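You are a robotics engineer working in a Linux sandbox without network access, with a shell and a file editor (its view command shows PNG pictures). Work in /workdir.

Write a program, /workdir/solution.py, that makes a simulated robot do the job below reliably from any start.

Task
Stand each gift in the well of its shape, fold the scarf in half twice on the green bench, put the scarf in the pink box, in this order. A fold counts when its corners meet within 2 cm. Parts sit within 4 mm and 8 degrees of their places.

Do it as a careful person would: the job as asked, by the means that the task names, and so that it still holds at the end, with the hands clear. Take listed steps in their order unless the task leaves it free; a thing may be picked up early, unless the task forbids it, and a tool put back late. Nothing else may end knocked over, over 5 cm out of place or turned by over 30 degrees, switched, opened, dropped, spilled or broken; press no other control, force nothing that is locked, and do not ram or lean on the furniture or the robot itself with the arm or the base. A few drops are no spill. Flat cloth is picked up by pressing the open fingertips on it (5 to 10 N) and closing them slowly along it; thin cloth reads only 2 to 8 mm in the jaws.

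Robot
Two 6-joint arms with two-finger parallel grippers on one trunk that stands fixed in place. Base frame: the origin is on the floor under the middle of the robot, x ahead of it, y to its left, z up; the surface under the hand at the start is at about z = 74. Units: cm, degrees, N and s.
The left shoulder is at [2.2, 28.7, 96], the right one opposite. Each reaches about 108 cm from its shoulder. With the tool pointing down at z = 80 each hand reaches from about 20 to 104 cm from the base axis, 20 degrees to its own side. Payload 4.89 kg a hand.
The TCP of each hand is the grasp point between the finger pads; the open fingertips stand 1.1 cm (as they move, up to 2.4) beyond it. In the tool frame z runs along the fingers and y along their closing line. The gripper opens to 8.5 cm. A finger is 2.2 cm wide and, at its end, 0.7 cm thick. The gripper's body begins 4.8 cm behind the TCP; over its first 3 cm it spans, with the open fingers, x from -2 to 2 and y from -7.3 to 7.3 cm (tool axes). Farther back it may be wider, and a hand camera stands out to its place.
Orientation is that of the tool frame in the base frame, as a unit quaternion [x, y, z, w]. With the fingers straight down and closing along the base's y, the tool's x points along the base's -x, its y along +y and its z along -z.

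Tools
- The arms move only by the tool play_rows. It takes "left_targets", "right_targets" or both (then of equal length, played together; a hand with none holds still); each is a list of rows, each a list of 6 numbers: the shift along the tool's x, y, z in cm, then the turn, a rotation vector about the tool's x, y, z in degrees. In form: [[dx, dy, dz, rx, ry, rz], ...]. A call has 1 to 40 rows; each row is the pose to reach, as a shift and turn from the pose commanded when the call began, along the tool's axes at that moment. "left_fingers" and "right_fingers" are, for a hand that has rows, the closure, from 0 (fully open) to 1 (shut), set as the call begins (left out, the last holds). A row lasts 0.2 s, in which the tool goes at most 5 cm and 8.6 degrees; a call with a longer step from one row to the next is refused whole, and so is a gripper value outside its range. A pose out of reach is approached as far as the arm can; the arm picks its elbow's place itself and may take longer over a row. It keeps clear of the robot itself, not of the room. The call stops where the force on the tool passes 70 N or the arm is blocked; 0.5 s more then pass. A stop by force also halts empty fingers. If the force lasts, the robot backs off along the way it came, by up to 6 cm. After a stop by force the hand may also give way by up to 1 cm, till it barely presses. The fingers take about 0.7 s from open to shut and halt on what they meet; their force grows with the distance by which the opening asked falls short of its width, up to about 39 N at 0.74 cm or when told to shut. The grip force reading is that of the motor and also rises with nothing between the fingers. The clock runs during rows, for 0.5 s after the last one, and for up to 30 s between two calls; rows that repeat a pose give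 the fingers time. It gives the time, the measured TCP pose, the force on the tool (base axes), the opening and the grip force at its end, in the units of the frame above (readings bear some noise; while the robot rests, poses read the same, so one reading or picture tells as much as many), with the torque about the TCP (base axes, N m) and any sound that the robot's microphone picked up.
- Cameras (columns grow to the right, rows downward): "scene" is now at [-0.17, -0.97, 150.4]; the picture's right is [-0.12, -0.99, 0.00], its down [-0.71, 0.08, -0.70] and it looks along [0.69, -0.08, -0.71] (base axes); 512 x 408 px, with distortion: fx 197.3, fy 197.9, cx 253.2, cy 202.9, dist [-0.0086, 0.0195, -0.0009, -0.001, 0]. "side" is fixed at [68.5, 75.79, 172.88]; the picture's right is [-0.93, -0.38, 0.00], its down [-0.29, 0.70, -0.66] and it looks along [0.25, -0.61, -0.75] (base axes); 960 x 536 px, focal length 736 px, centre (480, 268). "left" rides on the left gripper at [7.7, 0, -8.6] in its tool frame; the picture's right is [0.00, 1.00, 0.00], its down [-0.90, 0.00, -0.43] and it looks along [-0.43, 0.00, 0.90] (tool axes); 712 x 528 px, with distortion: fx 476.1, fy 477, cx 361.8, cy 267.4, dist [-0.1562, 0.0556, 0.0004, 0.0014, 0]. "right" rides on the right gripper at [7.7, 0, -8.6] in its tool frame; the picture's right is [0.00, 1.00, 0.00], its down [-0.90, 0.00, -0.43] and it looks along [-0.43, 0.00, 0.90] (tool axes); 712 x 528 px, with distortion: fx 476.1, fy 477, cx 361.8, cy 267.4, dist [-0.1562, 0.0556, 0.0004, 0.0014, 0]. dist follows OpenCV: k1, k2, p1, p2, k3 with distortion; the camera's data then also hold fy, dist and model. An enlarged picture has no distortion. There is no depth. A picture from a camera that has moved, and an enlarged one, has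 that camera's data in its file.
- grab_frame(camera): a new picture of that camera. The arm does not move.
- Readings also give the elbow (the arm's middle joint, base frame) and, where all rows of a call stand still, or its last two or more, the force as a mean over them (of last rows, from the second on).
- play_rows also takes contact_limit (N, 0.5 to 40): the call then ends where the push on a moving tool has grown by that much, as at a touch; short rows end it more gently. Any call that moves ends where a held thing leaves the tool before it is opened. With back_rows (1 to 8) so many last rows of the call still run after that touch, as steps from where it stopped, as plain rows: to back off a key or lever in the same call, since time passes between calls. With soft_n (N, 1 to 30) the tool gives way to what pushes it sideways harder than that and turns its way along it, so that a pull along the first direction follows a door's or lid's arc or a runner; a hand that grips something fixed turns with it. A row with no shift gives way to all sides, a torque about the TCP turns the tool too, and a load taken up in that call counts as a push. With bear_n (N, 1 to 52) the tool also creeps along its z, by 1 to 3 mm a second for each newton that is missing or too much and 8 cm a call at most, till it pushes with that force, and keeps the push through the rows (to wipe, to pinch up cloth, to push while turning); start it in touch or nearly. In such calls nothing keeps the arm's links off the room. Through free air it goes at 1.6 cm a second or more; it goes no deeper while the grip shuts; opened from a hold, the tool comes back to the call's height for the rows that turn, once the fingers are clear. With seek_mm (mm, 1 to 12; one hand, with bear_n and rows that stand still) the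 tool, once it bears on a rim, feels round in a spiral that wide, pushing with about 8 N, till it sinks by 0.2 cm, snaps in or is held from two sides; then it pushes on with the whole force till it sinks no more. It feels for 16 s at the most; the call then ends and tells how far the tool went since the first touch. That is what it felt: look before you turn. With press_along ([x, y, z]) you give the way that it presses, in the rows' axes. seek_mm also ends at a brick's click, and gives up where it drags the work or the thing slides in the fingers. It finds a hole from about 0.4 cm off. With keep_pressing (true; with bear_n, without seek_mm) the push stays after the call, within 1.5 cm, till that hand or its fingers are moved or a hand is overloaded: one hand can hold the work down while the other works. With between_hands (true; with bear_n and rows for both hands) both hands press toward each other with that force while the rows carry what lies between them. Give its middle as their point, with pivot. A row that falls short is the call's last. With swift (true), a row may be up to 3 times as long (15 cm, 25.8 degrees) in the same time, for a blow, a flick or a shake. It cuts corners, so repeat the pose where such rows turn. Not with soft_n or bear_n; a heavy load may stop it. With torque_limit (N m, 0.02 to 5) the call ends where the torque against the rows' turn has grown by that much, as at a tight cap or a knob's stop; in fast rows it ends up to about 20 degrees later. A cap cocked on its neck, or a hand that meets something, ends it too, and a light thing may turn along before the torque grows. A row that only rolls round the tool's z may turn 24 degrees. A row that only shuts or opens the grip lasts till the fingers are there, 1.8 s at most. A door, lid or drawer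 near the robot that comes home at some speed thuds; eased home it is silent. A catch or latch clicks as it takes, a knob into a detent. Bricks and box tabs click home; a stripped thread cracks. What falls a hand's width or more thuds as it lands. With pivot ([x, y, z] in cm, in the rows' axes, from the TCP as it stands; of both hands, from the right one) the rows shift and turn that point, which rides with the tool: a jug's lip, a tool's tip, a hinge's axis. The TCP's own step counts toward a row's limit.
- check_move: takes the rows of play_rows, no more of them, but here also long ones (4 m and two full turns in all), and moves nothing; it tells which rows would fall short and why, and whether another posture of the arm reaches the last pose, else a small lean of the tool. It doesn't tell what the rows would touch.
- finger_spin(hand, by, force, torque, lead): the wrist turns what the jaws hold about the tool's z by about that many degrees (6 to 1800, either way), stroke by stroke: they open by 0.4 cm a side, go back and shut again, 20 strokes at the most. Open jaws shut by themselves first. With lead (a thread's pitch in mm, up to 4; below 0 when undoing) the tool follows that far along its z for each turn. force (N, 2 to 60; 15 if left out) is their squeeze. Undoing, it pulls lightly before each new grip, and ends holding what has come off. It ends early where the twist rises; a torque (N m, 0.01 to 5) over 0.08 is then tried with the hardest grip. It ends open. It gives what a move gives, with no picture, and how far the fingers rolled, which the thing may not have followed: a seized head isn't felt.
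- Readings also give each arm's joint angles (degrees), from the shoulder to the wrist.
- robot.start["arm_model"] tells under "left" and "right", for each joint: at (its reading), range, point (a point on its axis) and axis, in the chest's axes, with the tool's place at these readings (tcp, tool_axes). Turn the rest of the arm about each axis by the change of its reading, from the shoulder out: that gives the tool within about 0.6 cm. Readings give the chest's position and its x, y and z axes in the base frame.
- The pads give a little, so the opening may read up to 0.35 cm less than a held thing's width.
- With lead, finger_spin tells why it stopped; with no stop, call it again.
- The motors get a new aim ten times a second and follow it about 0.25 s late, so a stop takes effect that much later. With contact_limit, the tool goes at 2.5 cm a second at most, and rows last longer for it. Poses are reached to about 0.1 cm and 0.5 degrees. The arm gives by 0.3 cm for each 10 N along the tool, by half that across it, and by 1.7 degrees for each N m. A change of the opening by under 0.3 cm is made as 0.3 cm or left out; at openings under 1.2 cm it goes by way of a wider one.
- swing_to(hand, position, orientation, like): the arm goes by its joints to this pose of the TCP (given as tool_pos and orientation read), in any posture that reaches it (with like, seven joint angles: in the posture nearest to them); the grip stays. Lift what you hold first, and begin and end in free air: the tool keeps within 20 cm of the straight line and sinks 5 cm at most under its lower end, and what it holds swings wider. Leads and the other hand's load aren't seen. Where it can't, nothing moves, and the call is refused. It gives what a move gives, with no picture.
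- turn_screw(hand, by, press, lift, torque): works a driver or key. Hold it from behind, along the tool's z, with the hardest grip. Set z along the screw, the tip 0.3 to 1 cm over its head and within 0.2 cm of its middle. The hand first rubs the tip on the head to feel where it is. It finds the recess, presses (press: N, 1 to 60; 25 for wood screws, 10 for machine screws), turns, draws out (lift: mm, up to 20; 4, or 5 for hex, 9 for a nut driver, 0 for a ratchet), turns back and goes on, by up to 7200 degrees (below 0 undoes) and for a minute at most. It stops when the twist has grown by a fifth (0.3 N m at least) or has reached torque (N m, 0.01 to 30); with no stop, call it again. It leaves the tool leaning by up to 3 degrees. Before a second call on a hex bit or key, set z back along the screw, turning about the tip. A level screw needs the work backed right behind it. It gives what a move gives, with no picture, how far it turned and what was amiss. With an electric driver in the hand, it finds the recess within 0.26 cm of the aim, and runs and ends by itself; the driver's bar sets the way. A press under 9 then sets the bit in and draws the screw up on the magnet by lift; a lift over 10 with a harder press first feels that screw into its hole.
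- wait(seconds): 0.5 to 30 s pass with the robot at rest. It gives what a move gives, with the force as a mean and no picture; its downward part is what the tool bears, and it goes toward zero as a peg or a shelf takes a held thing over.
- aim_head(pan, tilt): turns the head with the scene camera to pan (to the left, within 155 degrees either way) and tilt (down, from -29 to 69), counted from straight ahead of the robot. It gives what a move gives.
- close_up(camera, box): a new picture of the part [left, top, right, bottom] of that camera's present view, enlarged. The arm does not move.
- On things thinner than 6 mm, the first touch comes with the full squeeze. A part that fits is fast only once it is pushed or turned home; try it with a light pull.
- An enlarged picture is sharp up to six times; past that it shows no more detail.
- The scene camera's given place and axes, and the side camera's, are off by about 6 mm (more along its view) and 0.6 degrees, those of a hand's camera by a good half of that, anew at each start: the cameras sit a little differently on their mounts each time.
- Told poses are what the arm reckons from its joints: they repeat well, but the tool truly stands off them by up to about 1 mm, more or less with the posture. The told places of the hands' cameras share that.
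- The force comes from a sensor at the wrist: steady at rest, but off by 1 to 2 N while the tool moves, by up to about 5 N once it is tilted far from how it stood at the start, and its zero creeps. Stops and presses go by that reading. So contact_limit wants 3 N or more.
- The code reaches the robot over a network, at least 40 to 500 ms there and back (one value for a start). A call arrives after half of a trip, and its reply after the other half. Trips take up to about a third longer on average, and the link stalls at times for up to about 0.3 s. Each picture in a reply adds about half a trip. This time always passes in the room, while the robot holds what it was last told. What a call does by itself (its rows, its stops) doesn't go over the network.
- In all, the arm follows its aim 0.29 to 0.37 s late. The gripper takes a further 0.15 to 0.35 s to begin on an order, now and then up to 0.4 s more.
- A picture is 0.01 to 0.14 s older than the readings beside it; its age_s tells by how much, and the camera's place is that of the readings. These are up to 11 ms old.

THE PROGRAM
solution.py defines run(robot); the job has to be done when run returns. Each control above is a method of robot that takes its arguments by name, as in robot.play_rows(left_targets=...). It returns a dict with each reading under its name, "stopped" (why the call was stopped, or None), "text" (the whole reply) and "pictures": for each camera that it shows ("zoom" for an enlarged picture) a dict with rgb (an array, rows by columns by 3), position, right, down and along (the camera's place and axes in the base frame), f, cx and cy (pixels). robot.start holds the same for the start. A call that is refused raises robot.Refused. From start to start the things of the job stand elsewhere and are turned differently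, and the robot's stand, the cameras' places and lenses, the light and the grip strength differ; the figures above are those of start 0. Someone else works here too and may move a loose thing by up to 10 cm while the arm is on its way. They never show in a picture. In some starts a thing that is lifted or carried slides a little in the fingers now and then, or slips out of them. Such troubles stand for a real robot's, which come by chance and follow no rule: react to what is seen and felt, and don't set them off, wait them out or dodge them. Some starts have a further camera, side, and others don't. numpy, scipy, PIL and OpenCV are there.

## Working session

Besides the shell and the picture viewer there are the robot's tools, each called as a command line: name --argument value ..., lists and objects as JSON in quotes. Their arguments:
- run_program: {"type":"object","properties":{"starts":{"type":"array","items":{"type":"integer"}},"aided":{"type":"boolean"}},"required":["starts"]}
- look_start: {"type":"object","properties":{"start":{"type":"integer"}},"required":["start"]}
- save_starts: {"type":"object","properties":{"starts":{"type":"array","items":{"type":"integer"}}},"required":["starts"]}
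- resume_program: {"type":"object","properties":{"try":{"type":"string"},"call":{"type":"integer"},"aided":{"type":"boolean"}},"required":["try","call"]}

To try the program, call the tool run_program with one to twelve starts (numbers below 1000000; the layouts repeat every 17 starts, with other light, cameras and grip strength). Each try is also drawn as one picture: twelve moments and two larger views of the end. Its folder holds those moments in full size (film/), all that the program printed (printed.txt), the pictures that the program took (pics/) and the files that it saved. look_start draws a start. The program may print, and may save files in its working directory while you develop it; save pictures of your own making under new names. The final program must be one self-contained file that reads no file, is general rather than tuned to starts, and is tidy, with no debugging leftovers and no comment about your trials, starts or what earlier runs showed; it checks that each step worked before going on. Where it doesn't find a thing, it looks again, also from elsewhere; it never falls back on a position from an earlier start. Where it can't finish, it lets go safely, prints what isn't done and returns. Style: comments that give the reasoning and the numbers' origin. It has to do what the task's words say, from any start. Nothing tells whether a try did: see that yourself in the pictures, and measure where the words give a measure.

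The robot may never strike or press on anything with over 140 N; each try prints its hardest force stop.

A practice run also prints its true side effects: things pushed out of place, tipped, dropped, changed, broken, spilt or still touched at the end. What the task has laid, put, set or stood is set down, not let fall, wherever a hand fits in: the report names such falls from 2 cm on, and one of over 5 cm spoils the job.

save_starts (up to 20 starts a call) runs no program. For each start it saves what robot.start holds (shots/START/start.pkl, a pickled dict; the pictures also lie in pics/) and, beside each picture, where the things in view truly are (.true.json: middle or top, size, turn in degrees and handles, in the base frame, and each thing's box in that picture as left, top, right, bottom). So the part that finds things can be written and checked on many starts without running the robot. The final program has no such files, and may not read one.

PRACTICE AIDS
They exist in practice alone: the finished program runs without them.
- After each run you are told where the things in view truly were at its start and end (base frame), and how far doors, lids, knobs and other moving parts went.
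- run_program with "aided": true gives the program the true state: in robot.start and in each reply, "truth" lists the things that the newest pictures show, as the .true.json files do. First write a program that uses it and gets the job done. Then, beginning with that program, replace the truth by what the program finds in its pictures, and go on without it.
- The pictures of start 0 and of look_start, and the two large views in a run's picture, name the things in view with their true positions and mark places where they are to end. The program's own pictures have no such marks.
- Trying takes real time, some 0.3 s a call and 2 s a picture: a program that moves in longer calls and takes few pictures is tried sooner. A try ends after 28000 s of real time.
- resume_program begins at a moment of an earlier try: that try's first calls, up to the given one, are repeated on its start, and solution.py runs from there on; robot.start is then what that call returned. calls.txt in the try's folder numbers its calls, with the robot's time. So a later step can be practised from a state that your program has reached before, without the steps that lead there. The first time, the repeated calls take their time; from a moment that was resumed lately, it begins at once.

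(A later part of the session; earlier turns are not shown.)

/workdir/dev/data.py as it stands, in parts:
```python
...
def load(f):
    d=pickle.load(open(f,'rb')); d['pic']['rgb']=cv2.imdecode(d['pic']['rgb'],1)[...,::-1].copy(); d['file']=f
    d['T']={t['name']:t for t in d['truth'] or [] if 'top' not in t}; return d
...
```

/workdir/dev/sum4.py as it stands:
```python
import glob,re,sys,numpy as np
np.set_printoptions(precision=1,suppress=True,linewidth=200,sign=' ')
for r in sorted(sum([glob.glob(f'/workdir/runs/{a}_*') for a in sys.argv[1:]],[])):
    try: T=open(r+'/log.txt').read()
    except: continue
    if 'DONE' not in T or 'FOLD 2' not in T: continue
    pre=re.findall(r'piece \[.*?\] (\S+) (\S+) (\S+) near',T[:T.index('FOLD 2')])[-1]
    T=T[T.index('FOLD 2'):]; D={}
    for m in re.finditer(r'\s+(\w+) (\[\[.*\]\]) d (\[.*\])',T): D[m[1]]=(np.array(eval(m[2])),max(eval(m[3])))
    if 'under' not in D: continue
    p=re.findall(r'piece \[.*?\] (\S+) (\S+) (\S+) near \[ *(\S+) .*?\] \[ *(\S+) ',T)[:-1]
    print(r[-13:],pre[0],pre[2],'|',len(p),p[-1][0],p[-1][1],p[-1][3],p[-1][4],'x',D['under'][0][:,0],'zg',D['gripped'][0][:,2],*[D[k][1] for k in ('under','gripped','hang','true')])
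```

```bash
cd /workdir && for s in 3012 2046 2053 2056 3009; do echo == $s; cut -c1-200 runs/086_start$s/log.txt | tail -n +4 | head -24; done; python3 dev/sum4.py 086
```

```text
== 3012
edge 62.57840711848732 -15.13689503462463 0.0
  piece [29.33 25.99] 6.4 36.91 35.39 near [ 9.08 41.38] [12.98  6.53] views 3
     true [[9.2, 41.5, 0.0], [12.9, 6.5, 0.0], [48.8, 10.3, 0.0], [45.0, 45.5, 0.0]] d [35.2, 50.4, 36.0, 36.1, 50.5, 35.4] top 1.5
  slid None [([2.2, -0.4, 4.5], array([0.13, 0.03, 0.  ])), ([2.1, 0.8, 4.3], array([ 0.09,  0.02, -0.01]))]
     pressed [[-2.1, 40.6, -0.3], [-1.9, 5.2, 0.3], [33.5, 4.5, 0.0], [33.7, 40.4, 0.0]] d [35.4, 50.7, 35.8, 35.4, 50.1, 35.9] top 0.9
  piece [15.52 22.45] 0.0 36.0 35.85 near [-2.47 40.38] [-1.27  4.53] views 2
     true [[-2.2, 40.4, -0.6], [-1.9, 5.2, -0.7], [33.5, 4.5, 0.0], [33.6, 40.4, 0.0]] d [35.2, 50.6, 35.8, 35.4, 50.0, 35.9] top 0.7
  slid None [([0.2, -1.7, 2.6], array([-0.01, -0.06,  0.  ])), ([1.8, 2.6, 4.1], array([0.06, 0.1 , 0.  ]))]
     pressed [[-2.0, 40.3, 0.2], [-2.0, 5.8, 1.4], [32.0, 3.7, 0.0], [32.8, 39.6, 0.0]] d [34.5, 50.0, 34.8, 34.1, 48.5, 35.9] top 2.0
  piece [14.64 21.78] -0.3 34.59 35.85 near [-4.05 39.8 ] [-4.23  4.7 ] views 2
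     true [[-1.5, 39.8, -1.0], [-1.8, 5.3, -0.5], [32.0, 3.8, 0.0], [32.3, 39.8, 0.0]] d [34.5, 49.2, 33.8, 33.8, 48.5, 36.0] top 1.6
  slid None [([-1.9, -1.3, 3.6], array([-0.04, -0.11, -0.02])), ([-1.9, 1.3, 4.0], array([-0.86,  0.01, -0.02]))]
     pressed [[0.8, 40.4, 0.0], [0.5, 6.5, 2.3], [32.3, 4.2, 0.0], [33.6, 39.2, 0.0]] d [34.0, 48.0, 32.8, 32.0, 46.6, 35.0] top 2.5
TROUBLE the left hand did not get to [89. 29. 86.] 81
== 2046
edge 62.61482640250138 -4.986755300567349 0.0
  piece [28.89 24.21] 2.1 37.24 35.45 near [ 9.73 41.01] [10.96  5.95] views 2
     true [[9.8, 41.0, 0.0], [11.0, 5.8, 0.0], [47.0, 7.0, 0.0], [45.7, 42.4, 0.0]] d [35.2, 50.4, 35.9, 36.0, 50.4, 35.4] top 1.5
  slid None [([1.9, -0.2, 5.5], array([0.07, 0.04, 0.01])), ([2.1, -0.5, 3.7], array([ 0.06, -0.01, -0.02]))]
   MOVED pill box [67.3, 0.8, 75.2] [57.8, -0.7, 42.7] 99 call 39 pic 8
     pressed [[-2.2, 40.4, -0.2], [0.3, 5.1, 0.0], [33.6, 4.4, 0.0], [33.7, 40.4, 0.0]] d [35.4, 50.8, 35.9, 33.3, 48.6, 36.0] top 0.3
   SOUND 40 ['heard: thud']
   MOVED pill box [57.8, -0.7, 42.7] [104.3, 4.0, 1.6] 90 call 46 pic 9
  piece [15.63 22.49] 0.3 36.1 35.95 near [-2.49 40.36] [-0.21  5.12] views 2
     true [[-2.3, 40.2, -0.7], [0.2, 5.1, 0.0], [33.6, 4.4, 0.0], [33.6, 40.4, 0.0]] d [35.2, 50.7, 35.9, 33.4, 48.6, 36.0] top 0.5
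  slid None [([0.6, -0.8, 2.3], array([ 0.03, -0.02, -0.02])), ([2.2, 1.9, 3.4], array([ 0.13,  0.13, -0.02]))]
     pressed [[-2.2, 40.1, -0.2], [-0.1, 6.3, 2.8], [31.0, 2.9, 0.0], [32.1, 38.9, 0.0]] d [34.0, 49.9, 34.3, 31.4, 45.9, 36.0] top 2.8
  piece [10.89 10.36] 11.1 30.75 40.85 near [-11.64  17.65] [-6.2  -9.95] views 1
     true [[-0.8, 24.4, -12.8], [-1.4, -6.8, -1.0], [25.5, -0.1, 0.3], [20.3, 33.0, 0.0]] d [33.4, 38.3, 26.1, 27.8, 45.3, 33.5] top 3.8
  slid None [([-1.3, -2.1, 5.3], array([-4.26, -6.12, -0.07])), ([0.6, -3.1, 3.8], array([-2.69, -6.31,  0.02]))]
     pressed [[-1.8, 35.0, -7.2], [-0.4, 2.2, 1.3], [29.9, 4.4, 0.0], [26.4, 39.8, 0.0]] d [33.9, 44.6, 29.5, 30.4, 46.2, 35.6] top 3.1
TROUBLE the left hand did not get to [84. 33. 86.] 77
== 2053
edge 57.67377469074849 -15.129695473793149 0.0
  piece [29.4  24.83] 5.1 37.03 35.42 near [ 9.52 40.55] [12.53  5.69] views 3
     true [[9.4, 40.6, 0.0], [12.5, 5.6, 0.0], [48.4, 8.7, 0.0], [45.2, 44.1, 0.0]] d [35.1, 50.4, 36.0, 36.0, 50.5, 35.5] top 1.5
  slid None [([2.1, 0.3, 4.7], array([ 0.1 , -0.01,  0.  ])), ([2.2, -0.3, 4.3], array([0.11, 0.02, 0.  ]))]
     pressed [[-2.3, 40.5, -0.3], [-1.8, 5.1, -0.7], [33.6, 4.7, 0.0], [33.5, 40.6, 0.0]] d [35.4, 50.7, 35.8, 35.4, 50.1, 35.9] top 0.4
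  piece [15.67 22.6 ] 0.0 36.0 35.85 near [-2.32 40.53] [-1.27  4.82] views 2
     true [[-2.4, 40.5, -0.6], [-1.7, 5.2, -0.8], [33.6, 4.7, 0.0], [33.5, 40.6, 0.0]] d [35.3, 50.8, 35.9, 35.3, 49.9, 35.9] top 0.7
  slid None [([1.7, -1.5, 3.8], array([ 0.09, -0.08,  0.01])), ([1.4, 1.4, 2.8], array([ 0.08,  0.09, -0.03]))]
     pressed [[-2.4, 40.5, -0.3], [-1.7, 5.3, 0.5], [32.0, 4.1, 0.0], [32.2, 40.1, 0.0]] d [35.2, 50.1, 34.6, 33.7, 48.6, 36.0] top 2.0
  piece [14.77 22.15] 0.0 34.5 35.85 near [-4.05 39.92] [-4.05  4.82] views 2
     true [[-2.4, 40.0, -1.0], [-1.6, 5.3, -0.6], [32.0, 4.1, 0.0], [31.9, 40.2, 0.0]] d [34.7, 49.7, 34.3, 33.6, 48.4, 36.1] top 1.6
  slid None [([-2.0, -1.7, 3.9], array([-0.08, -0.1 , -0.04])), ([-1.8, 0.7, 2.6], array([-0.04,  0.05, -0.04]))]
     pressed [[-0.6, 40.0, 0.0], [0.7, 5.7, 2.0], [32.2, 4.7, 0.0], [32.9, 39.3, 0.0]] d [34.4, 48.2, 33.5, 31.6, 46.6, 34.6] top 2.4
  piece [16.23 22.31] 0.4 33.33 35.45 near [-0.54 39.91] [1.29 5.12] views 2
     true [[-0.5, 39.9, 0.0], [1.1, 5.5, 1.9], [32.6, 5.4, 0.0], [33.1, 39.0, 0.0]] d [34.5, 47.8, 33.6, 31.6, 46.4, 33.6] top 2.3
  slid None [([1.6, -1.2, 3.9], array([ 0.11, -0.03, -0.05])), ([1.7, 0.2, 3.3], array([ 0.11,  0.05, -0.01]))]
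     pressed [[-2.1, 40.2, -0.5], [-2.5, 5.5, 0.1], [29.1, 3.9, 0.0], [31.1, 37.4, 0.0]] d [34.7, 47.9, 33.3, 31.6, 46.3, 33.6] top 2.0
  piece [13.35 21.67] -2.9 33.37 35.47 near [-5.12 40.31] [-6.88  5.71] views 2
     true [[-2.5, 40.1, -0.4], [-2.5, 5.8, -1.1], [28.8, 3.9, 0.0], [31.1, 37.4, 0.0]] d [34.3, 47.9, 33.7, 31.4, 46.1, 33.6] top 1.4
  slid None [([-1.8, -2.0, 3.4], array([-0.04, -0.05, -0.01])), ([-1.9, 0.2, 3.5], array([-0.09, -0.03, -0.03]))]
     pressed [[0.0, 39.5, 0.0], [1.7, 5.7, 2.0], [33.2, 5.1, 0.0], [33.3, 37.9, 0.0]] d [33.9, 47.8, 33.3, 31.6, 45.2, 32.8] top 2.4
  piece [16.89 22.13] 0.9 32.86 35.47 near [ 0.19 39.59] [2.2  5.25] views 2
     true [[0.1, 39.6, 0.0], [1.9, 5.7, 2.0], [33.4, 5.4, 0.0], [33.4, 37.9, 0.0]] d [34.0, 47.7, 33.3, 31.6, 45.1, 32.5] top 2.4
TROUBLE the scarf could not be lined up with the bench's edge 123
== 2056
edge 57.620015845766346 -20.126236425552673 0.0
  piece [23.94 24.49] -0.9 36.88 35.45 near [ 5.81 42.07] [5.28 7.26] views 2
     true [[5.9, 42.2, -0.1], [5.3, 7.4, 0.1], [41.3, 6.4, -0.1], [41.9, 42.0, -0.1]] d [34.8, 50.3, 36.0, 36.0, 50.4, 35.6] top 1.6
  slid None [([1.0, 0.6, 2.8], array([-0.04,  0.01, -0.05])), ([2.3, 0.9, 4.1], array([ 0.05,  0.03, -0.03]))]
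   MOVED ring box [62.1, -14.5, 75.5] [52.3, -16.4, 39.3] 86 call 35 pic 8
     pressed [[-2.3, 40.5, -0.4], [-0.1, 5.9, 0.9], [33.6, 4.6, -0.1], [33.7, 40.6, -0.1]] d [34.7, 50.8, 36.0, 33.7, 48.5, 36.0] top 0.9
   SOUND 36 ['heard: thud']
   MOVED ring box [52.3, -16.4, 39.3] [58.5, -16.1, 1.5] 180 call 41 pic 9
  piece [15.52 22.6 ] 0.0 36.0 35.85 near [-2.32 40.38] [-1.42  5.43] views 2
     true [[-2.3, 40.4, -0.7], [-0.4, 5.8, 0.9], [33.6, 4.5, -0.1], [33.6, 40.5, -0.1]] d [34.7, 50.8, 35.9, 34.0, 48.6, 36.0] top 0.9
  slid None [([0.3, 0.3, 3.0], array([ 0.01, -0.01, -0.05])), ([1.3, 1.9, 2.2], array([ 0.01,  0.05, -0.02]))]
     pressed [[-2.1, 40.2, -0.4], [-1.5, 5.5, 0.4], [32.0, 3.6, -0.1], [32.7, 39.6, -0.1]] d [34.7, 50.0, 34.8, 33.6, 48.3, 36.0] top 0.9
  piece [14.75 21.81] -0.5 34.87 35.9 near [-3.74 39.81] [-4.03  4.86] views 3
     true [[-2.1, 39.8, -0.9], [-1.8, 5.4, -0.2], [32.0, 3.6, -0.1], [32.5, 39.6, -0.1]] d [34.4, 49.7, 34.6, 33.8, 48.4, 36.0] top 0.8
  slid None [([-2.3, -1.8, 4.5], array([-0.07, -0.07, -0.03])), ([-2.9, 1.2, 5.9], array([-0.09,  0.1 ,  0.  ]))]
     pressed [[-0.1, 39.9, -0.1], [1.2, 5.7, 0.9], [32.4, 4.3, -0.1], [33.4, 38.9, -0.1]] d [34.2, 48.2, 33.5, 31.2, 46.3, 34.6] top 0.9
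  piece [16.42 22.05] -0.8 33.64 35.42 near [-0.04 39.96] [0.34 5.15] views 2
     true [[0.2, 40.1, -0.1], [1.2, 5.7, 0.9], [32.5, 4.5, -0.1], [33.6, 38.3, -0.1]] d [34.4, 48.1, 33.4, 31.3, 46.0, 33.8] top 0.9
  slid None [([1.1, -1.0, 2.8], array([ 0.03, -0.04,  0.01])), ([1.9, 1.0, 2.2], array([ 0.03,  0.01, -0.01]))]
     pressed [[-2.0, 40.2, -0.5], [-0.5, 6.7, 1.9], [29.9, 4.1, -0.1], [31.2, 37.9, -0.1]] d [33.6, 48.2, 33.3, 30.6, 44.5, 33.8] top 1.9
  piece [13.97 21.71] -1.0 33.44 35.4 near [-5.07 39.72] [-5.69  5.22] views 2
     true [[-1.9, 39.8, -1.1], [-1.2, 6.3, 1.3], [29.8, 4.1, -0.1], [31.0, 38.0, -0.1]] d [33.6, 47.8, 33.0, 31.1, 45.2, 33.9] top 1.3
  slid None [([-0.8, -1.6, 2.9], array([-0.03, -0.07,  0.01])), ([-2.0, 0.7, 4.2], array([-0.06,  0.06, -0.03]))]
     pressed [[0.5, 39.8, -0.1], [2.7, 6.7, 2.1], [32.7, 4.6, -0.1], [33.6, 38.8, -0.1]] d [33.2, 47.7, 33.1, 30.2, 44.6, 34.2] top 2.1
== 3009
edge 57.52664750472589 -0.1690616640540057 0.0
  piece [27.2  24.12] 1.9 37.02 35.37 near [ 8.24 41.05] [9.3  5.96] views 2
     true [[8.3, 41.3, 0.0], [9.3, 6.1, 0.0], [45.3, 7.0, 0.0], [44.3, 42.5, 0.0]] d [35.2, 50.5, 36.0, 36.0, 50.5, 35.5] top 1.5
  slid None [([2.2, -0.6, 3.6], array([ 0.1 ,  0.03, -0.02])), ([2.9, 0.3, 4.9], array([ 0.17,  0.01, -0.03]))]
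     pressed [[-2.1, 40.7, -0.3], [-2.1, 4.9, -0.3], [33.5, 4.6, 0.0], [33.8, 40.5, 0.0]] d [35.8, 50.7, 35.9, 35.6, 50.6, 35.9] top 0.4
  piece [15.45 22.45] 0.0 35.85 35.85 near [-2.47 40.38] [-1.72  4.68] views 2
     true [[-2.2, 40.6, -0.6], [-1.9, 5.0, -0.8], [33.4, 4.5, 0.0], [33.7, 40.5, 0.0]] d [35.6, 50.7, 35.9, 35.3, 50.3, 36.0] top 0.5
  slid None [([0.8, -3.2, 4.9], array([ 0.05, -0.07, -0.04])), ([2.3, 1.3, 3.9], array([ 0.05,  0.05, -0.04]))]
     pressed [[-2.0, 40.7, -0.4], [-2.7, 5.5, 0.1], [32.6, 4.1, 0.0], [33.1, 40.1, 0.0]] d [35.2, 50.4, 35.1, 35.3, 49.8, 36.0] top 0.8
  piece [15.   22.07] 0.0 34.95 36.0 near [-3.6  40.08] [-3.6   4.68] views 2
     true [[-1.7, 40.2, -1.1], [-2.0, 5.6, -1.4], [32.6, 4.2, 0.0], [32.8, 40.2, 0.0]] d [34.6, 49.7, 34.5, 34.7, 49.1, 36.0] top 0.7
TROUBLE the left hand did not get to [85. 34. 80.] 73
086_start1773 -4.1 18.07 | 1 0.0 18.0 -2.77 -2.62 x [-1.9 -2.5 -2.9 -2.5] zg [ 1.6  1.9  2.2  2. ] 1.4 1.4 1.4 1.4
086_start2042 -1.6 18.58 | 1 1.6 18.79 -3. -2.41 x [-1.8 -1.9 -2.6 -2.2] zg [ 1.4  1.5  2.   1.2] 0.9 0.8 1.2 0.8
086_start2044 -2.8 18.07 | 1 0.0 17.85 -2.62 -2.77 x [-1.9 -2.5 -3.  -2.6] zg [ 1.6  2.   2.3  1.9] 1.4 1.4 1.5 1.4
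086_start2047 -2.2 18.37 | 1 2.1 18.48 -2.58 -2.54 x [-1.9 -2.3 -2.6 -2.6] zg [ 1.6  1.8  2.1  1.9] 1.3 1.3 1.2 1.2
086_start3010 -2.1 18.55 | 1 0.9 18.83 -2.82 -2.59 x [-1.9 -2.3 -2.7 -2.4] zg [ 1.3  1.8  2.1  1.6] 1.0 1.2 1.1 1.6
086_start4016 -3.8 18.17 | 1 -0.5 18.19 -2.75 -2.81 x [-2.2 -2.8 -3.1 -2.6] zg [ 1.3  2.3  2.6  1.6] 1.3 1.6 1.5 1.2
086_start4020 -2.7 18.37 | 1 0.8 18.36 -2.8 -2.6 x [-2.  -2.  -2.6 -2.5] zg [ 1.4  1.5  1.9  1.7] 1.2 1.1 1.0 0.9
```

```bash
cd /workdir && cat dev/pm.py; ls runs/086_start2053/pics | head -40; sed -n 28,60p runs/086_start2053/calls.txt | cut -c1-200
```

```text
import sys
from PIL import Image, ImageDraw
d=sys.argv[1]; ids=sys.argv[2].split(','); cols=int(sys.argv[3]) if len(sys.argv)>3 else 3
s=float(sys.argv[4]) if len(sys.argv)>4 else 0.75
w,h=int(712*s),int(528*s)
M=Image.new('RGB',(w*cols,h*-(-len(ids)//cols)))
for i,k in enumerate(ids):
    im=Image.open(f'{d}/pics/{int(k):03d}_right.png').convert('RGB').resize((w,h))
    ImageDraw.Draw(im).text((4,4),k,fill=(255,255,0))
    M.paste(im,(w*(i%cols),h*(i//cols)))
M.save('/tmp/pm.png')
000_left.json
000_left.png
000_right.json
000_right.png
000_scene.json
000_scene.png
000_side.json
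000_side.png
005_right.json
005_right.png
008_right.json
008_right.png
015_right.json
015_right.png
017_right.json
017_right.png
020_right.json
020_right.png
023_right.json
023_right.png
028_right.json
028_right.png
033_right.json
033_right.png
039_right.json
039_right.png
050_scene.json
050_scene.png
057_right.json
057_right.png
062_right.json
062_right.png
072_scene.json
072_scene.png
079_right.json
079_right.png
084_right.json
084_right.png
094_scene.json
094_scene.png
28 40.4 s check_move
29 40.5 s check_move
30 40.6 s check_move
31 40.8 s check_move
32 43.0 s play_rows
33 43.1 s grab_frame
34 46.3 s play_rows
35 49.5 s play_rows
36 51.1 s play_rows
37 52.5 s play_rows
38 54.7 s play_rows
39 56.9 s play_rows
40 60.3 s play_rows
41 60.5 s grab_frame
42 62.0 s play_rows
43 64.0 s play_rows
44 66.6 s play_rows
45 66.7 s check_move
46 69.7 s play_rows
47 69.8 s grab_frame
48 70.1 s check_move
49 70.3 s check_move
50 72.1 s play_rows
51 72.2 s grab_frame
52 75.5 s play_rows
53 78.5 s play_rows
54 80.2 s play_rows
55 81.6 s play_rows
56 83.8 s play_rows
57 85.8 s play_rows
58 87.4 s play_rows
59 87.6 s grab_frame
60 89.0 s play_rows
```

```bash
cd /workdir && ls runs/086_start2053/pics | tr '\n' ' '; python3 dev/pm.py runs/086_start2053 39,57,62,79,84 3
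```

```text
000_left.json 000_left.png 000_right.json 000_right.png 000_scene.json 000_scene.png 000_side.json 000_side.png 005_right.json 005_right.png 008_right.json 008_right.png 015_right.json 015_right.png 017_right.json 017_right.png 020_right.json 020_right.png 023_right.json 023_right.png 028_right.json 028_right.png 033_right.json 033_right.png 039_right.json 039_right.png 050_scene.json 050_scene.png 057_right.json 057_right.png 062_right.json 062_right.png 072_scene.json 072_scene.png 079_right.json 079_right.png 084_right.json 084_right.png 094_scene.json 094_scene.png 101_right.json 101_right.png 105_right.json 105_right.png 115_scene.json 115_scene.png 122_right.json 122_right.png 126_right.json 126_right.png 136_scene.json 136_scene.png 143_right.json 143_right.png 147_right.json 147_right.png 148_scene.json 148_scene.png 
```

View /tmp/pm.png

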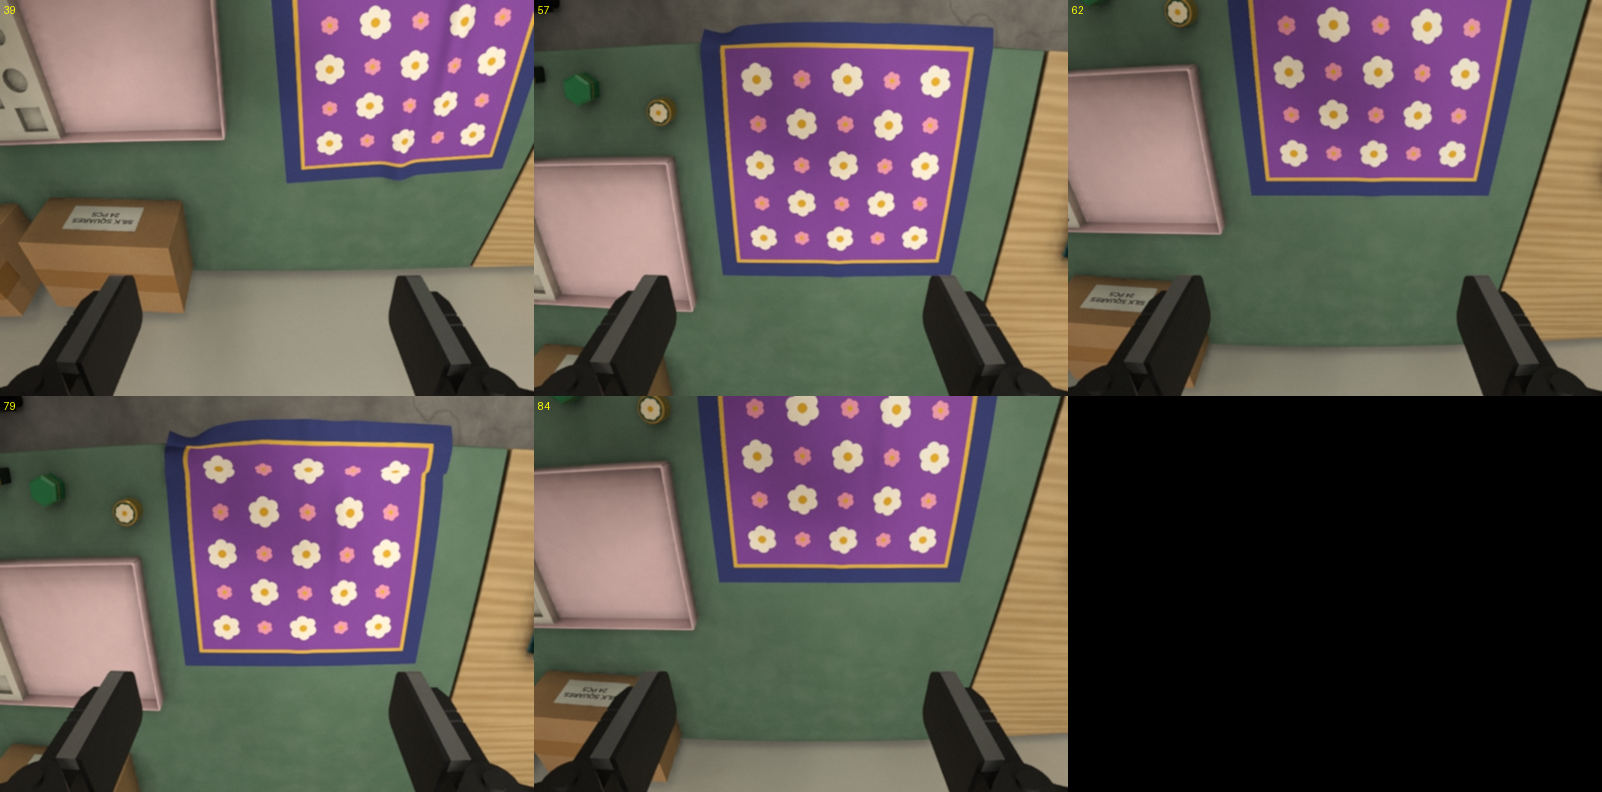

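```bash
cd /workdir && sed -n 150,284p src/a_core.py; for s in 3012 3009; do tail -8 runs/086_start$s/calls.txt; done; cat dev/hook.py | head -70
```

```text
                gaps = [sum(length(self.pose(hand).inv() * pose) for hand, pose in row.items()) for row in batch]
                rows = batch[np.argmin(gaps):] + rows
            elif self.now["stopped"]:
                return self.now["stopped"]
        return None

    def go(self, paths, **options):
        """A move through free air: nothing may stop it, and it has to arrive."""
        stopped = self.move(paths, **options)
        if stopped:
            raise Trouble("a move was stopped: " + stopped)
        for hand, path in paths.items():
            if np.linalg.norm(self.pose(hand).p - path[-1].p) > 2.0:
                raise Trouble(f"the {hand} hand did not get to {np.round(path[-1].p)}")

    def settle(self, hand, goal):
        """Poses are reached to 1 mm but told to 0.1 mm, so what is left over can be taken out."""
        for _ in range(3):
            left_over = self.pose(hand).inv() * goal
            if np.linalg.norm(left_over.p) < 0.035 and np.degrees(left_over.r.magnitude()) < 0.5:
                return
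            self.go({hand: [goal, goal]})

    def set_jaws(self, hands, opening):
        self.move({hand: [self.pose(hand)] for hand in hands}, opening=opening)

    def touch(self, hand, depth):
        """Goes down slowly by `depth` at most, till the tool meets something."""
        if not self.move({hand: [self.pose(hand) + -depth * UP]}, step=0.3, contact_limit=3.5):
            raise Trouble(f"the {hand} hand met no surface")

    def reaches(self, hand, poses):
        answer = self.robot.check_move(**{hand + "_targets": self.steps(hand, poses)})
        return "every row is in reach" in answer["text"]


# ---------------------------------------------------------------- pictures

class View:
    """A picture with its camera. `mount` is how the camera sits off its told place: shift and turn in its own axes."""

    def __init__(self, picture, mount=np.zeros(6)):
        self.picture = picture
        told = np.array([picture["right"], picture["down"], picture["along"]], float)
        self.origin = np.array(picture["position"], float) + mount[:3] @ told
        self.axes = Rotation.from_rotvec(mount[3:], degrees=True).as_matrix() @ told
        self.focal = np.array([picture["f"], picture.get("fy") or picture["f"]])
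        self.centre = np.array([picture["cx"], picture["cy"]])
        self.lens = np.zeros(5) if picture.get("dist") is None else np.array(picture["dist"], float)
        self.size = np.array(picture["rgb"].shape[1::-1])
        self.told = Pose(picture["position"], Rotation.from_matrix(told.T))
        self._tones = None

    @property
    def tones(self):
        """Log colours: in them shade, exposure and a colour cast are mere offsets."""
        if self._tones is None:
            self._tones = np.log(cv2.GaussianBlur(self.picture["rgb"].astype(np.float32), (0, 0), 0.8) + 8)
        return self._tones

    def project(self, points):
        local = (np.asarray(points) - self.origin) @ self.axes.T
        x, y = np.moveaxis(np.clip(local[..., :2] / np.maximum(local[..., 2:], 0.1), -3, 3), -1, 0)
        k1, k2, p1, p2, k3 = self.lens
        rr = x * x + y * y
        scale = 1 + rr * (k1 + rr * (k2 + rr * k3))
        bent = [x * scale + 2 * p1 * x * y + p2 * (rr + 2 * x * x), y * scale + p1 * (rr + 2 * y * y) + 2 * p2 * x * y]
        return self.centre + self.focal * np.stack(bent, -1)

    def shows(self, pixels, margin=3):
        return ((pixels > margin) & (pixels < self.size - 1 - margin)).all(-1)


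def sample(image, pixels):
    """The image's values at these (column, row) places, in an array of their shape."""
    flat = pixels.reshape(-1, 2).astype(np.float32)
    count, width = len(flat), 1024                              # remap wants a 2-D list of places
    grid = np.resize(flat, (-(-count // width), width, 2))
    values = cv2.remap(image, grid, None, cv2.INTER_LINEAR, borderMode=cv2.BORDER_REPLICATE)
    return values.reshape((-1,) + image.shape[2:])[:count].reshape(pixels.shape[:-1] + image.shape[2:])


def plan_grid(centre, half, pitch):
    """Points of a level plane round `centre`: x grows with the row, y with the column."""
    xs, ys = (np.arange(-round(h / pitch), round(h / pitch) + 1) * pitch for h in half)
    return np.stack(np.meshgrid(xs, ys, [0.0], indexing="ij"), -1)[:, :, 0] + centre


def unit(vectors):
    return vectors / np.maximum(np.linalg.norm(vectors, axis=-1, keepdims=True), 1e-9)


def edge_normals(view, points, along):
    """Pixels of points on edges that run `along`, and the unit normals to these edges in the picture."""
    pixels = view.project(points)
    tangent = unit(view.project(points + 0.01 * along) - pixels)
    return pixels, tangent[..., ::-1] * [1, -1]


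def strongest_step(view, pixels, normals, reach, strength):
    """Looks `reach` pixels either way along each normal for the strongest step in tone.

    Returns where it is, to a fraction of a pixel, and how strong; `strength` rates the changes in tone.
    """
    offsets = np.arange(-reach - 1.5, reach + 1.6, 0.5)
    tones = sample(view.tones, pixels[:, None] + normals[:, None] * offsets[:, None])
    steps = strength(tones[:, 4:] - tones[:, :-4])
    best, each = steps[:, 1:-1].argmax(1) + 1, np.arange(len(pixels))
    before, peak, after = steps[each, best - 1], steps[each, best], steps[each, best + 1]
    offset = offsets[best + 2] + 0.25 * np.clip((before - after) / np.minimum(before - 2 * peak + after, -1e-6), -1, 1)
    return pixels + normals * offset[:, None], peak * view.shows(pixels, reach + 2)


# ---------------------------------------------------------------- shapes

def rectangle(x, y, bevel=0.0):
    """Outlines run anticlockwise, seen from above."""
    half = np.array([[x / 2, y / 2 - bevel], [x / 2 - bevel, y / 2], [bevel - x / 2, y / 2], [-x / 2, y / 2 - bevel]])
    corners = np.vstack([half, -half])
    return corners if bevel else corners[::2]


def oval(x, y, sides=16):
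    angles = np.arange(sides) * 2 * np.pi / sides
    return np.c_[-np.sin(angles) * x / 2, np.cos(angles) * y / 2]


def along_outline(outline, z, pitch):
    """Points about `pitch` apart on a level outline, and its direction at each."""
    points, directions = [], []
    for a, b in zip(outline, np.roll(outline, -1, 0)):
        count = max(1, int(np.linalg.norm(b - a) / pitch))
        points += [[*(a + (b - a) * share), z] for share in (np.arange(count) + 0.5) / count]
        directions += [[*unit(b - a), 0.0]] * count
    return np.array(points), np.array(directions)
75 107.8 s play_rows
76 109.9 s play_rows
77 112.1 s play_rows
78 113.9 s play_rows
79 114.0 s grab_frame
80 115.3 s play_rows
81 116.3 s play_rows
82 116.4 s grab_frame
67 92.0 s check_move
68 92.1 s check_move
69 94.5 s play_rows
70 94.6 s grab_frame
71 97.8 s play_rows
72 101.4 s play_rows
73 102.7 s play_rows
74 102.8 s grab_frame


# ======================= development only
import pickle as _pk, builtins as _b
_log=open('log.txt','w')
def note(*a): _b.print(*a,file=_log,flush=True)
np.set_printoptions(precision=2,suppress=True,linewidth=200)
REC=None
def err(gift,pose):
    t=REC.truth.get(gift.name)
    if not t: return ''
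    e=pose.apply([0,0,gift.hull[:,2].max()/2])-t['centre']
    return 'err %s tilt %s%s'%(e,t.get('tilt'),'' if gift.name in REC.seen else ' (old)')
class Rec:
    def __init__(s,robot):
        global REC; REC=s
        s.r=robot; s.start=robot.start; s.Refused=robot.Refused; s.n=0; s.truth={t['name']:t for t in robot.start.get('truth',[]) if 'top' not in t}; s.seen={}; s.last=robot.start; s.k=0; s.job=None
    def __getattr__(s,name):
        f=getattr(s.r,name)
        def g(**kw):
            rep=f(**kw); s.n+=1
            if 'right_tool_pos' in rep and name!='check_move':
                s.last=rep
                if rep['stopped'] and 'as much as was asked' not in rep['stopped']: note('   STOP call',s.n,rep['clock'],rep['stopped'])
                x=[l for l in rep['text'].split('\n') if 'sound' in l or 'hear' in l or 'thud' in l]
                if x: note('   SOUND',s.n,x)
            if rep.get('pictures'):
                s.seen={t['name']:t for t in rep.get('truth',[]) if 'top' not in t}
                for n,t in s.seen.items():
                    o=s.truth.get(n)
                    if o and 'centre' in t and np.linalg.norm(np.subtract(o['centre'],t['centre']))>.6 and n in WELLS and t.get('foot_top_z',[99])[0]<74.1: note('   MOVED',n,o['centre'],t['centre'],t.get('tilt'),'call',s.n,'pic',s.k)
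                s.truth.update(s.seen)
                p=dict(list(rep['pictures'].values())[0]); p['rgb']=cv2.imencode('.png',p['rgb'][...,::-1])[1]
                import sys; fr=sys._getframe(1); chain=[]
                while fr and len(chain)<6: chain.append(fr.f_code.co_name); fr=fr.f_back
                j=s.job; b=getattr(j,'box',None)
                _pk.dump({'pic':p,'truth':rep.get('truth'),'call':s.n,'tag':' '.join(c for c in chain if c not in('look','look_at','run')),'last':{k:v for k,v in s.last.items() if k not in('pictures','truth','arm_model')},
                          'mount':getattr(j,'mount',None),'bench':getattr(j,'level',None),'box':b and (b.p,b.yaw)},open('p%03d.pkl'%s.k,'wb')); s.k+=1
            return rep
        return g
def peek(F,tag,shoot=True):
    if 'truth' not in REC.start: return
    if shoot: REC.grab_frame(camera='scene')
    t=REC.seen.get('scarf')
    if not t: note('    ',tag,'not seen'); return
    c=F.frame.inv().apply(t['own_corners']); d=cdist(c,c)[np.triu_indices(4,1)]
    note('    ',tag,np.round(c,1).tolist(),'d',np.round(d,1).tolist(),'top',round(t.get('top_z',0)-F.frame.p[2],1))
def restore(robot,run):
    import glob,re
    R=Rec(robot); R.start.setdefault('truth',[]); S=Station.__new__(Station); R.job=S; S.robot=R; S.arms=Arms(R)
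    d=_pk.load(open(sorted(glob.glob(f'/workdir/runs/{run}/p[0-9]*.pkl'))[-1],'rb')); S.mount=d['mount']; S.level=d['bench']; S.box=Pose(d['box'][0],turn('z',d['box'][1]))
    F=ScarfFolder.__new__(ScarfFolder); F.station=S; F.arms=S.arms
    e=[l for l in open(f'/workdir/runs/{run}/log.txt') if l.startswith('edge')][-1]; note(e.strip()); x,y,sl=map(float,e.split()[1:4]); F.frame=Pose([x-CELL/2,y,S.level],turn('z',-np.degrees(np.arctan(sl))))
    return R,S,F
def variant():
    import os
    for k in range(100):
        try: os.mkdir(f'/workdir/dev/q/{k}'); note('variant',k); return k
        except FileExistsError: pass
def gaps(F,tag):
    REC.grab_frame(camera='scene'); c=F.frame.inv().apply(REC.seen['scarf']['own_corners'])
    note('   gaps',tag,np.round(c[:3]-c[3],1).tolist(),'max',round(cdist(c,c).max(),1))
def restore2(robot,run,edge):
    R=Rec(robot); R.start.setdefault('truth',[]); S=Station.__new__(Station); R.job=S; S.robot=R; S.arms=Arms(R)
    p,yaw,S.mount,_=_pk.load(open(f'/workdir/runs/{run}/cal.pkl','rb')); S.level=74.0; S.box=Pose(p,turn('z',yaw))
    F=ScarfFolder.__new__(ScarfFolder); F.station=S; F.arms=S.arms; F.frame=Pose([*edge,74.0])
    return R,S,F
def trace(R,F):
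    mv=F.arms.move
    def move(paths,**kw):
```

```bash
cd /workdir && python3 - <<'E'
import pickle,glob
for s in (3012,3009,2046):
    for f in sorted(glob.glob(f'runs/086_start{s}/p0*.pkl'))[-2:]:
        d=pickle.load(open(f,'rb')); l=d['last']
        print(s,d['call'],d['tag'],{k:l[k] for k in l if 'tool_pos' in k or 'joint' in k or 'elbow' in k}, l['stopped'])
    print(l['text'][:600])
E
sed -n 95,150p src/a_core.py
```

```text
3012 79 peek slide line_up bring_to_grip fold first_fold {'left_tool_pos': [91.56, 19.2, 75.17], 'left_joint angles': [6.2, 70.1, 0.0, 36.5, 106.6, 90.0, 6.3], 'left_elbow': [45.6, 37.0, 110.5], 'right_tool_pos': [90.74, -4.58, 75.18], 'right_joint angles': [15.5, 86.5, 0.0, 2.3, 89.1, 90.0, 15.6], 'right_elbow': [46.71, -30.0, 98.59], "left joints allow a turn about the tool's z of": [180.0, -160.0], "right joints allow a turn about the tool's z of": [160.0, -190.0]} None
3012 82 <module> _run_code _run_module_as_main {'left_tool_pos': [91.57, 19.27, 78.47], 'left_joint angles': [6.2, 68.0, 0.0, 35.7, 103.8, 90.1, 6.3], 'left_elbow': [45.1, 37.09, 111.91], 'right_tool_pos': [90.69, -4.69, 77.72], 'right_joint angles': [15.5, 85.3, 0.0, 1.2, 86.7, 90.1, 15.6], 'right_elbow': [46.6, -29.99, 99.5], "left joints allow a turn about the tool's z of": [180.0, -160.0], "right joints allow a turn about the tool's z of": [160.0, -190.0]} None
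clock: 116.3
left_tool_pos: [91.57, 19.27, 78.47]
left_orientation: [-0.002, 1.0, 0.0, 0.001]
left_wrist_force: [-0.1, -0.4, 0.3]
left_ft_torque: [0.06, -0.01, 0.0]
left_grip_width: 8.53
left_grasp_force: 0.1
left_joint angles: [6.2, 68.0, 0.0, 35.7, 103.8, 90.1, 6.3]
left_elbow: [45.1, 37.09, 111.91]
right_tool_pos: [90.69, -4.69, 77.72]
right_orientation: [0.001, 1.0, 0.0, 0.002]
right_wrist_force: [-0.3, -0.1, 0.2]
right_ft_torque: [0.02, -0.08, -0.01]
right_grip_width: 8.53
right_grasp_force: 0.0
right_joint angles: [15.5, 85.3, 0.0, 1.2, 86.7, 90.1, 15.6]
right_elbow: [46.6, -29.99, 99.5]
3009 70 measure line_up bring_to_grip fold {'left_tool_pos': [48.09, 47.91, 101.97], 'left_joint angles': [-26.2, -9.4, 0.0, 116.8, 107.1, 90.3, -26.3], 'left_elbow': [0.11, 38.31, 137.9], 'right_tool_pos': [73.08, 1.91, 112.32], 'right_joint angles': [24.3, 41.8, 0.0, 36.9, 84.7, 92.3, 24.0], 'right_elbow': [31.5, -29.69, 127.7], "right joints allow a turn about the tool's z of": [150.0, -200.0]} None
3009 74 <module> _run_code _run_module_as_main {'left_tool_pos': [85.36, 37.07, 80.06], 'left_joint angles': [-6.1, 52.0, 0.0, 65.2, 117.3, 90.1, -6.2], 'left_elbow': [39.4, 44.89, 122.18], 'right_tool_pos': [85.33, 5.25, 80.11], 'right_joint angles': [22.5, 83.4, 0.0, 1.7, 85.3, 90.4, 22.8], 'right_elbow': [44.7, -25.19, 100.91], "left joints allow a turn about the tool's z of": [160.0, -180.0], "right joints allow a turn about the tool's z of": [150.0, -190.0]} None
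clock: 102.7
left_tool_pos: [85.36, 37.07, 80.06]
left_orientation: [0.0, 1.0, 0.001, 0.001]
left_wrist_force: [-0.3, -0.1, -0.5]
left_ft_torque: [0.01, -0.02, -0.01]
left_grip_width: 8.52
left_grasp_force: 0.1
left_joint angles: [-6.1, 52.0, 0.0, 65.2, 117.3, 90.1, -6.2]
left_elbow: [39.4, 44.89, 122.18]
right_tool_pos: [85.33, 5.25, 80.11]
right_orientation: [0.003, 1.0, -0.003, 0.004]
right_wrist_force: [0.5, 0.0, 0.0]
right_ft_torque: [-0.02, 0.04, -0.02]
right_grip_width: 8.52
right_grasp_force: 0.0
right_joint angles: [22.5, 83.4, 0.0, 1.7, 85.3, 90.4, 22.8]
right_elbow: [44.7, -25.19, 1
2046 75 peek slide line_up bring_to_grip fold first_fold {'left_tool_pos': [87.38, 23.34, 75.14], 'left_joint angles': [3.6, 61.1, 0.0, 54.8, 115.9, 89.8, 8.5], 'left_elbow': [43.11, 38.99, 116.49], 'right_tool_pos': [88.95, -0.75, 75.45], 'right_joint angles': [18.1, 87.0, 0.0, 1.1, 88.2, 90.1, 12.1], 'right_elbow': [46.09, -28.1, 98.31], "left joints allow a turn about the tool's z of": [180.0, -160.0], "right joints allow a turn about the tool's z of": [160.0, -180.0]} None
2046 78 <module> _run_code _run_module_as_main {'left_tool_pos': [87.39, 23.39, 78.53], 'left_joint angles': [3.6, 58.8, 0.0, 54.2, 112.9, 89.9, 8.6], 'left_elbow': [42.2, 38.99, 117.98], 'right_tool_pos': [88.9, -0.73, 77.96], 'right_joint angles': [18.1, 85.2, 0.0, 1.1, 86.6, 89.7, 12.1], 'right_elbow': [45.99, -28.21, 99.6], "left joints allow a turn about the tool's z of": [180.0, -160.0], "right joints allow a turn about the tool's z of": [160.0, -180.0]} None
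clock: 129.3
left_tool_pos: [87.39, 23.39, 78.53]
left_orientation: [-0.044, 0.999, -0.001, -0.001]
left_wrist_force: [-0.7, 0.4, 0.1]
left_ft_torque: [-0.07, -0.1, -0.03]
left_grip_width: 8.51
left_grasp_force: 0.0
left_joint angles: [3.6, 58.8, 0.0, 54.2, 112.9, 89.9, 8.6]
left_elbow: [42.2, 38.99, 117.98]
right_tool_pos: [88.9, -0.73, 77.96]
right_orientation: [-0.052, 0.999, 0.003, 0.002]
right_wrist_force: [0.2, 0.3, -0.6]
right_ft_torque: [-0.07, 0.04, 0.0]
right_grip_width: 8.51
right_grasp_force: 0.1
right_joint angles: [18.1, 85.2, 0.0, 1.1, 86.6, 89.7, 12.1]
right_elbow: [45.99, -28.


def camera_at(point, yaw=0.0, slant=0.0):
    """The TCP pose that puts the hand's camera at this point, looking `slant` ahead of straight down."""
    rotation = fingers_down(yaw, slant - 25.5)      # on its mount the camera slants by 25.5 degrees
    return Pose(np.asarray(point, float) - rotation.apply(CAMERA), rotation)


class Arms:
    """Moves the hands along straight lines between poses and keeps the newest readings."""

    def __init__(self, robot):
        self.robot = robot
        self.now = robot.start
        self.asked = {hand: FULL_OPENING for hand in SIDE}

    def pose(self, hand):
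        return Pose(self.now[hand + "_tool_pos"], Rotation.from_quat(self.now[hand + "_orientation"]))

    def opening(self, hand):
        return self.now[hand + "_grip_width"]

    def grips_gift(self, hand):
        return self.opening(hand) > max(self.asked[hand], 1.0) + 0.4

    def steps(self, hand, poses):
        back = self.pose(hand).inv()
        steps = [back * pose for pose in poses]
        return [[float(v) for v in (*s.p, *s.r.as_rotvec(degrees=True))] for s in steps]

    def move(self, paths, step=4.5, swing=8.0, opening=None, **options):
        """Takes each hand through its list of poses, at `step` cm and `swing` degrees a row at most.

        A pose given twice is a short halt, which keeps the lagging arm from cutting that corner.
        Returns why the move was stopped, or None.
        """
        def length(leg):        # in rows
            return max(np.linalg.norm(leg.p) / step, np.degrees(leg.r.magnitude()) / swing)

        last, rows = {hand: self.pose(hand) for hand in paths}, []
        for goals in zip(*paths.values()):
            legs = {hand: last[hand].inv() * goal for hand, goal in zip(paths, goals)}
            count = max(1, int(np.ceil(max(map(length, legs.values())))))
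            rows += [{hand: last[hand] * Pose(leg.p * share, Rotation.from_rotvec(leg.r.as_rotvec() * share))
                      for hand, leg in legs.items()} for share in np.arange(1, count + 1) / count]
            last = rows[-1]
        if opening is not None:
            self.asked.update(dict.fromkeys(paths, opening))
            options.update({hand + "_fingers": float(np.clip(1 - opening / FULL_OPENING, 0, 1)) for hand in paths})
        while rows:
            batch, rows = rows[:40], rows[40:]          # a call's limit
            targets = {hand + "_targets": self.steps(hand, [row[hand] for row in batch]) for hand in paths}
            self.now = self.robot.play_rows(**targets, **options)
            if "left the tool" in (self.now["stopped"] or "") and all(self.opening(hand) > 7 for hand in paths):
                # Wide open jaws have lost nothing: they came off the cloth they pressed. On from the nearest row.
                gaps = [sum(length(self.pose(hand).inv() * pose) for hand, pose in row.items()) for row in batch]
```

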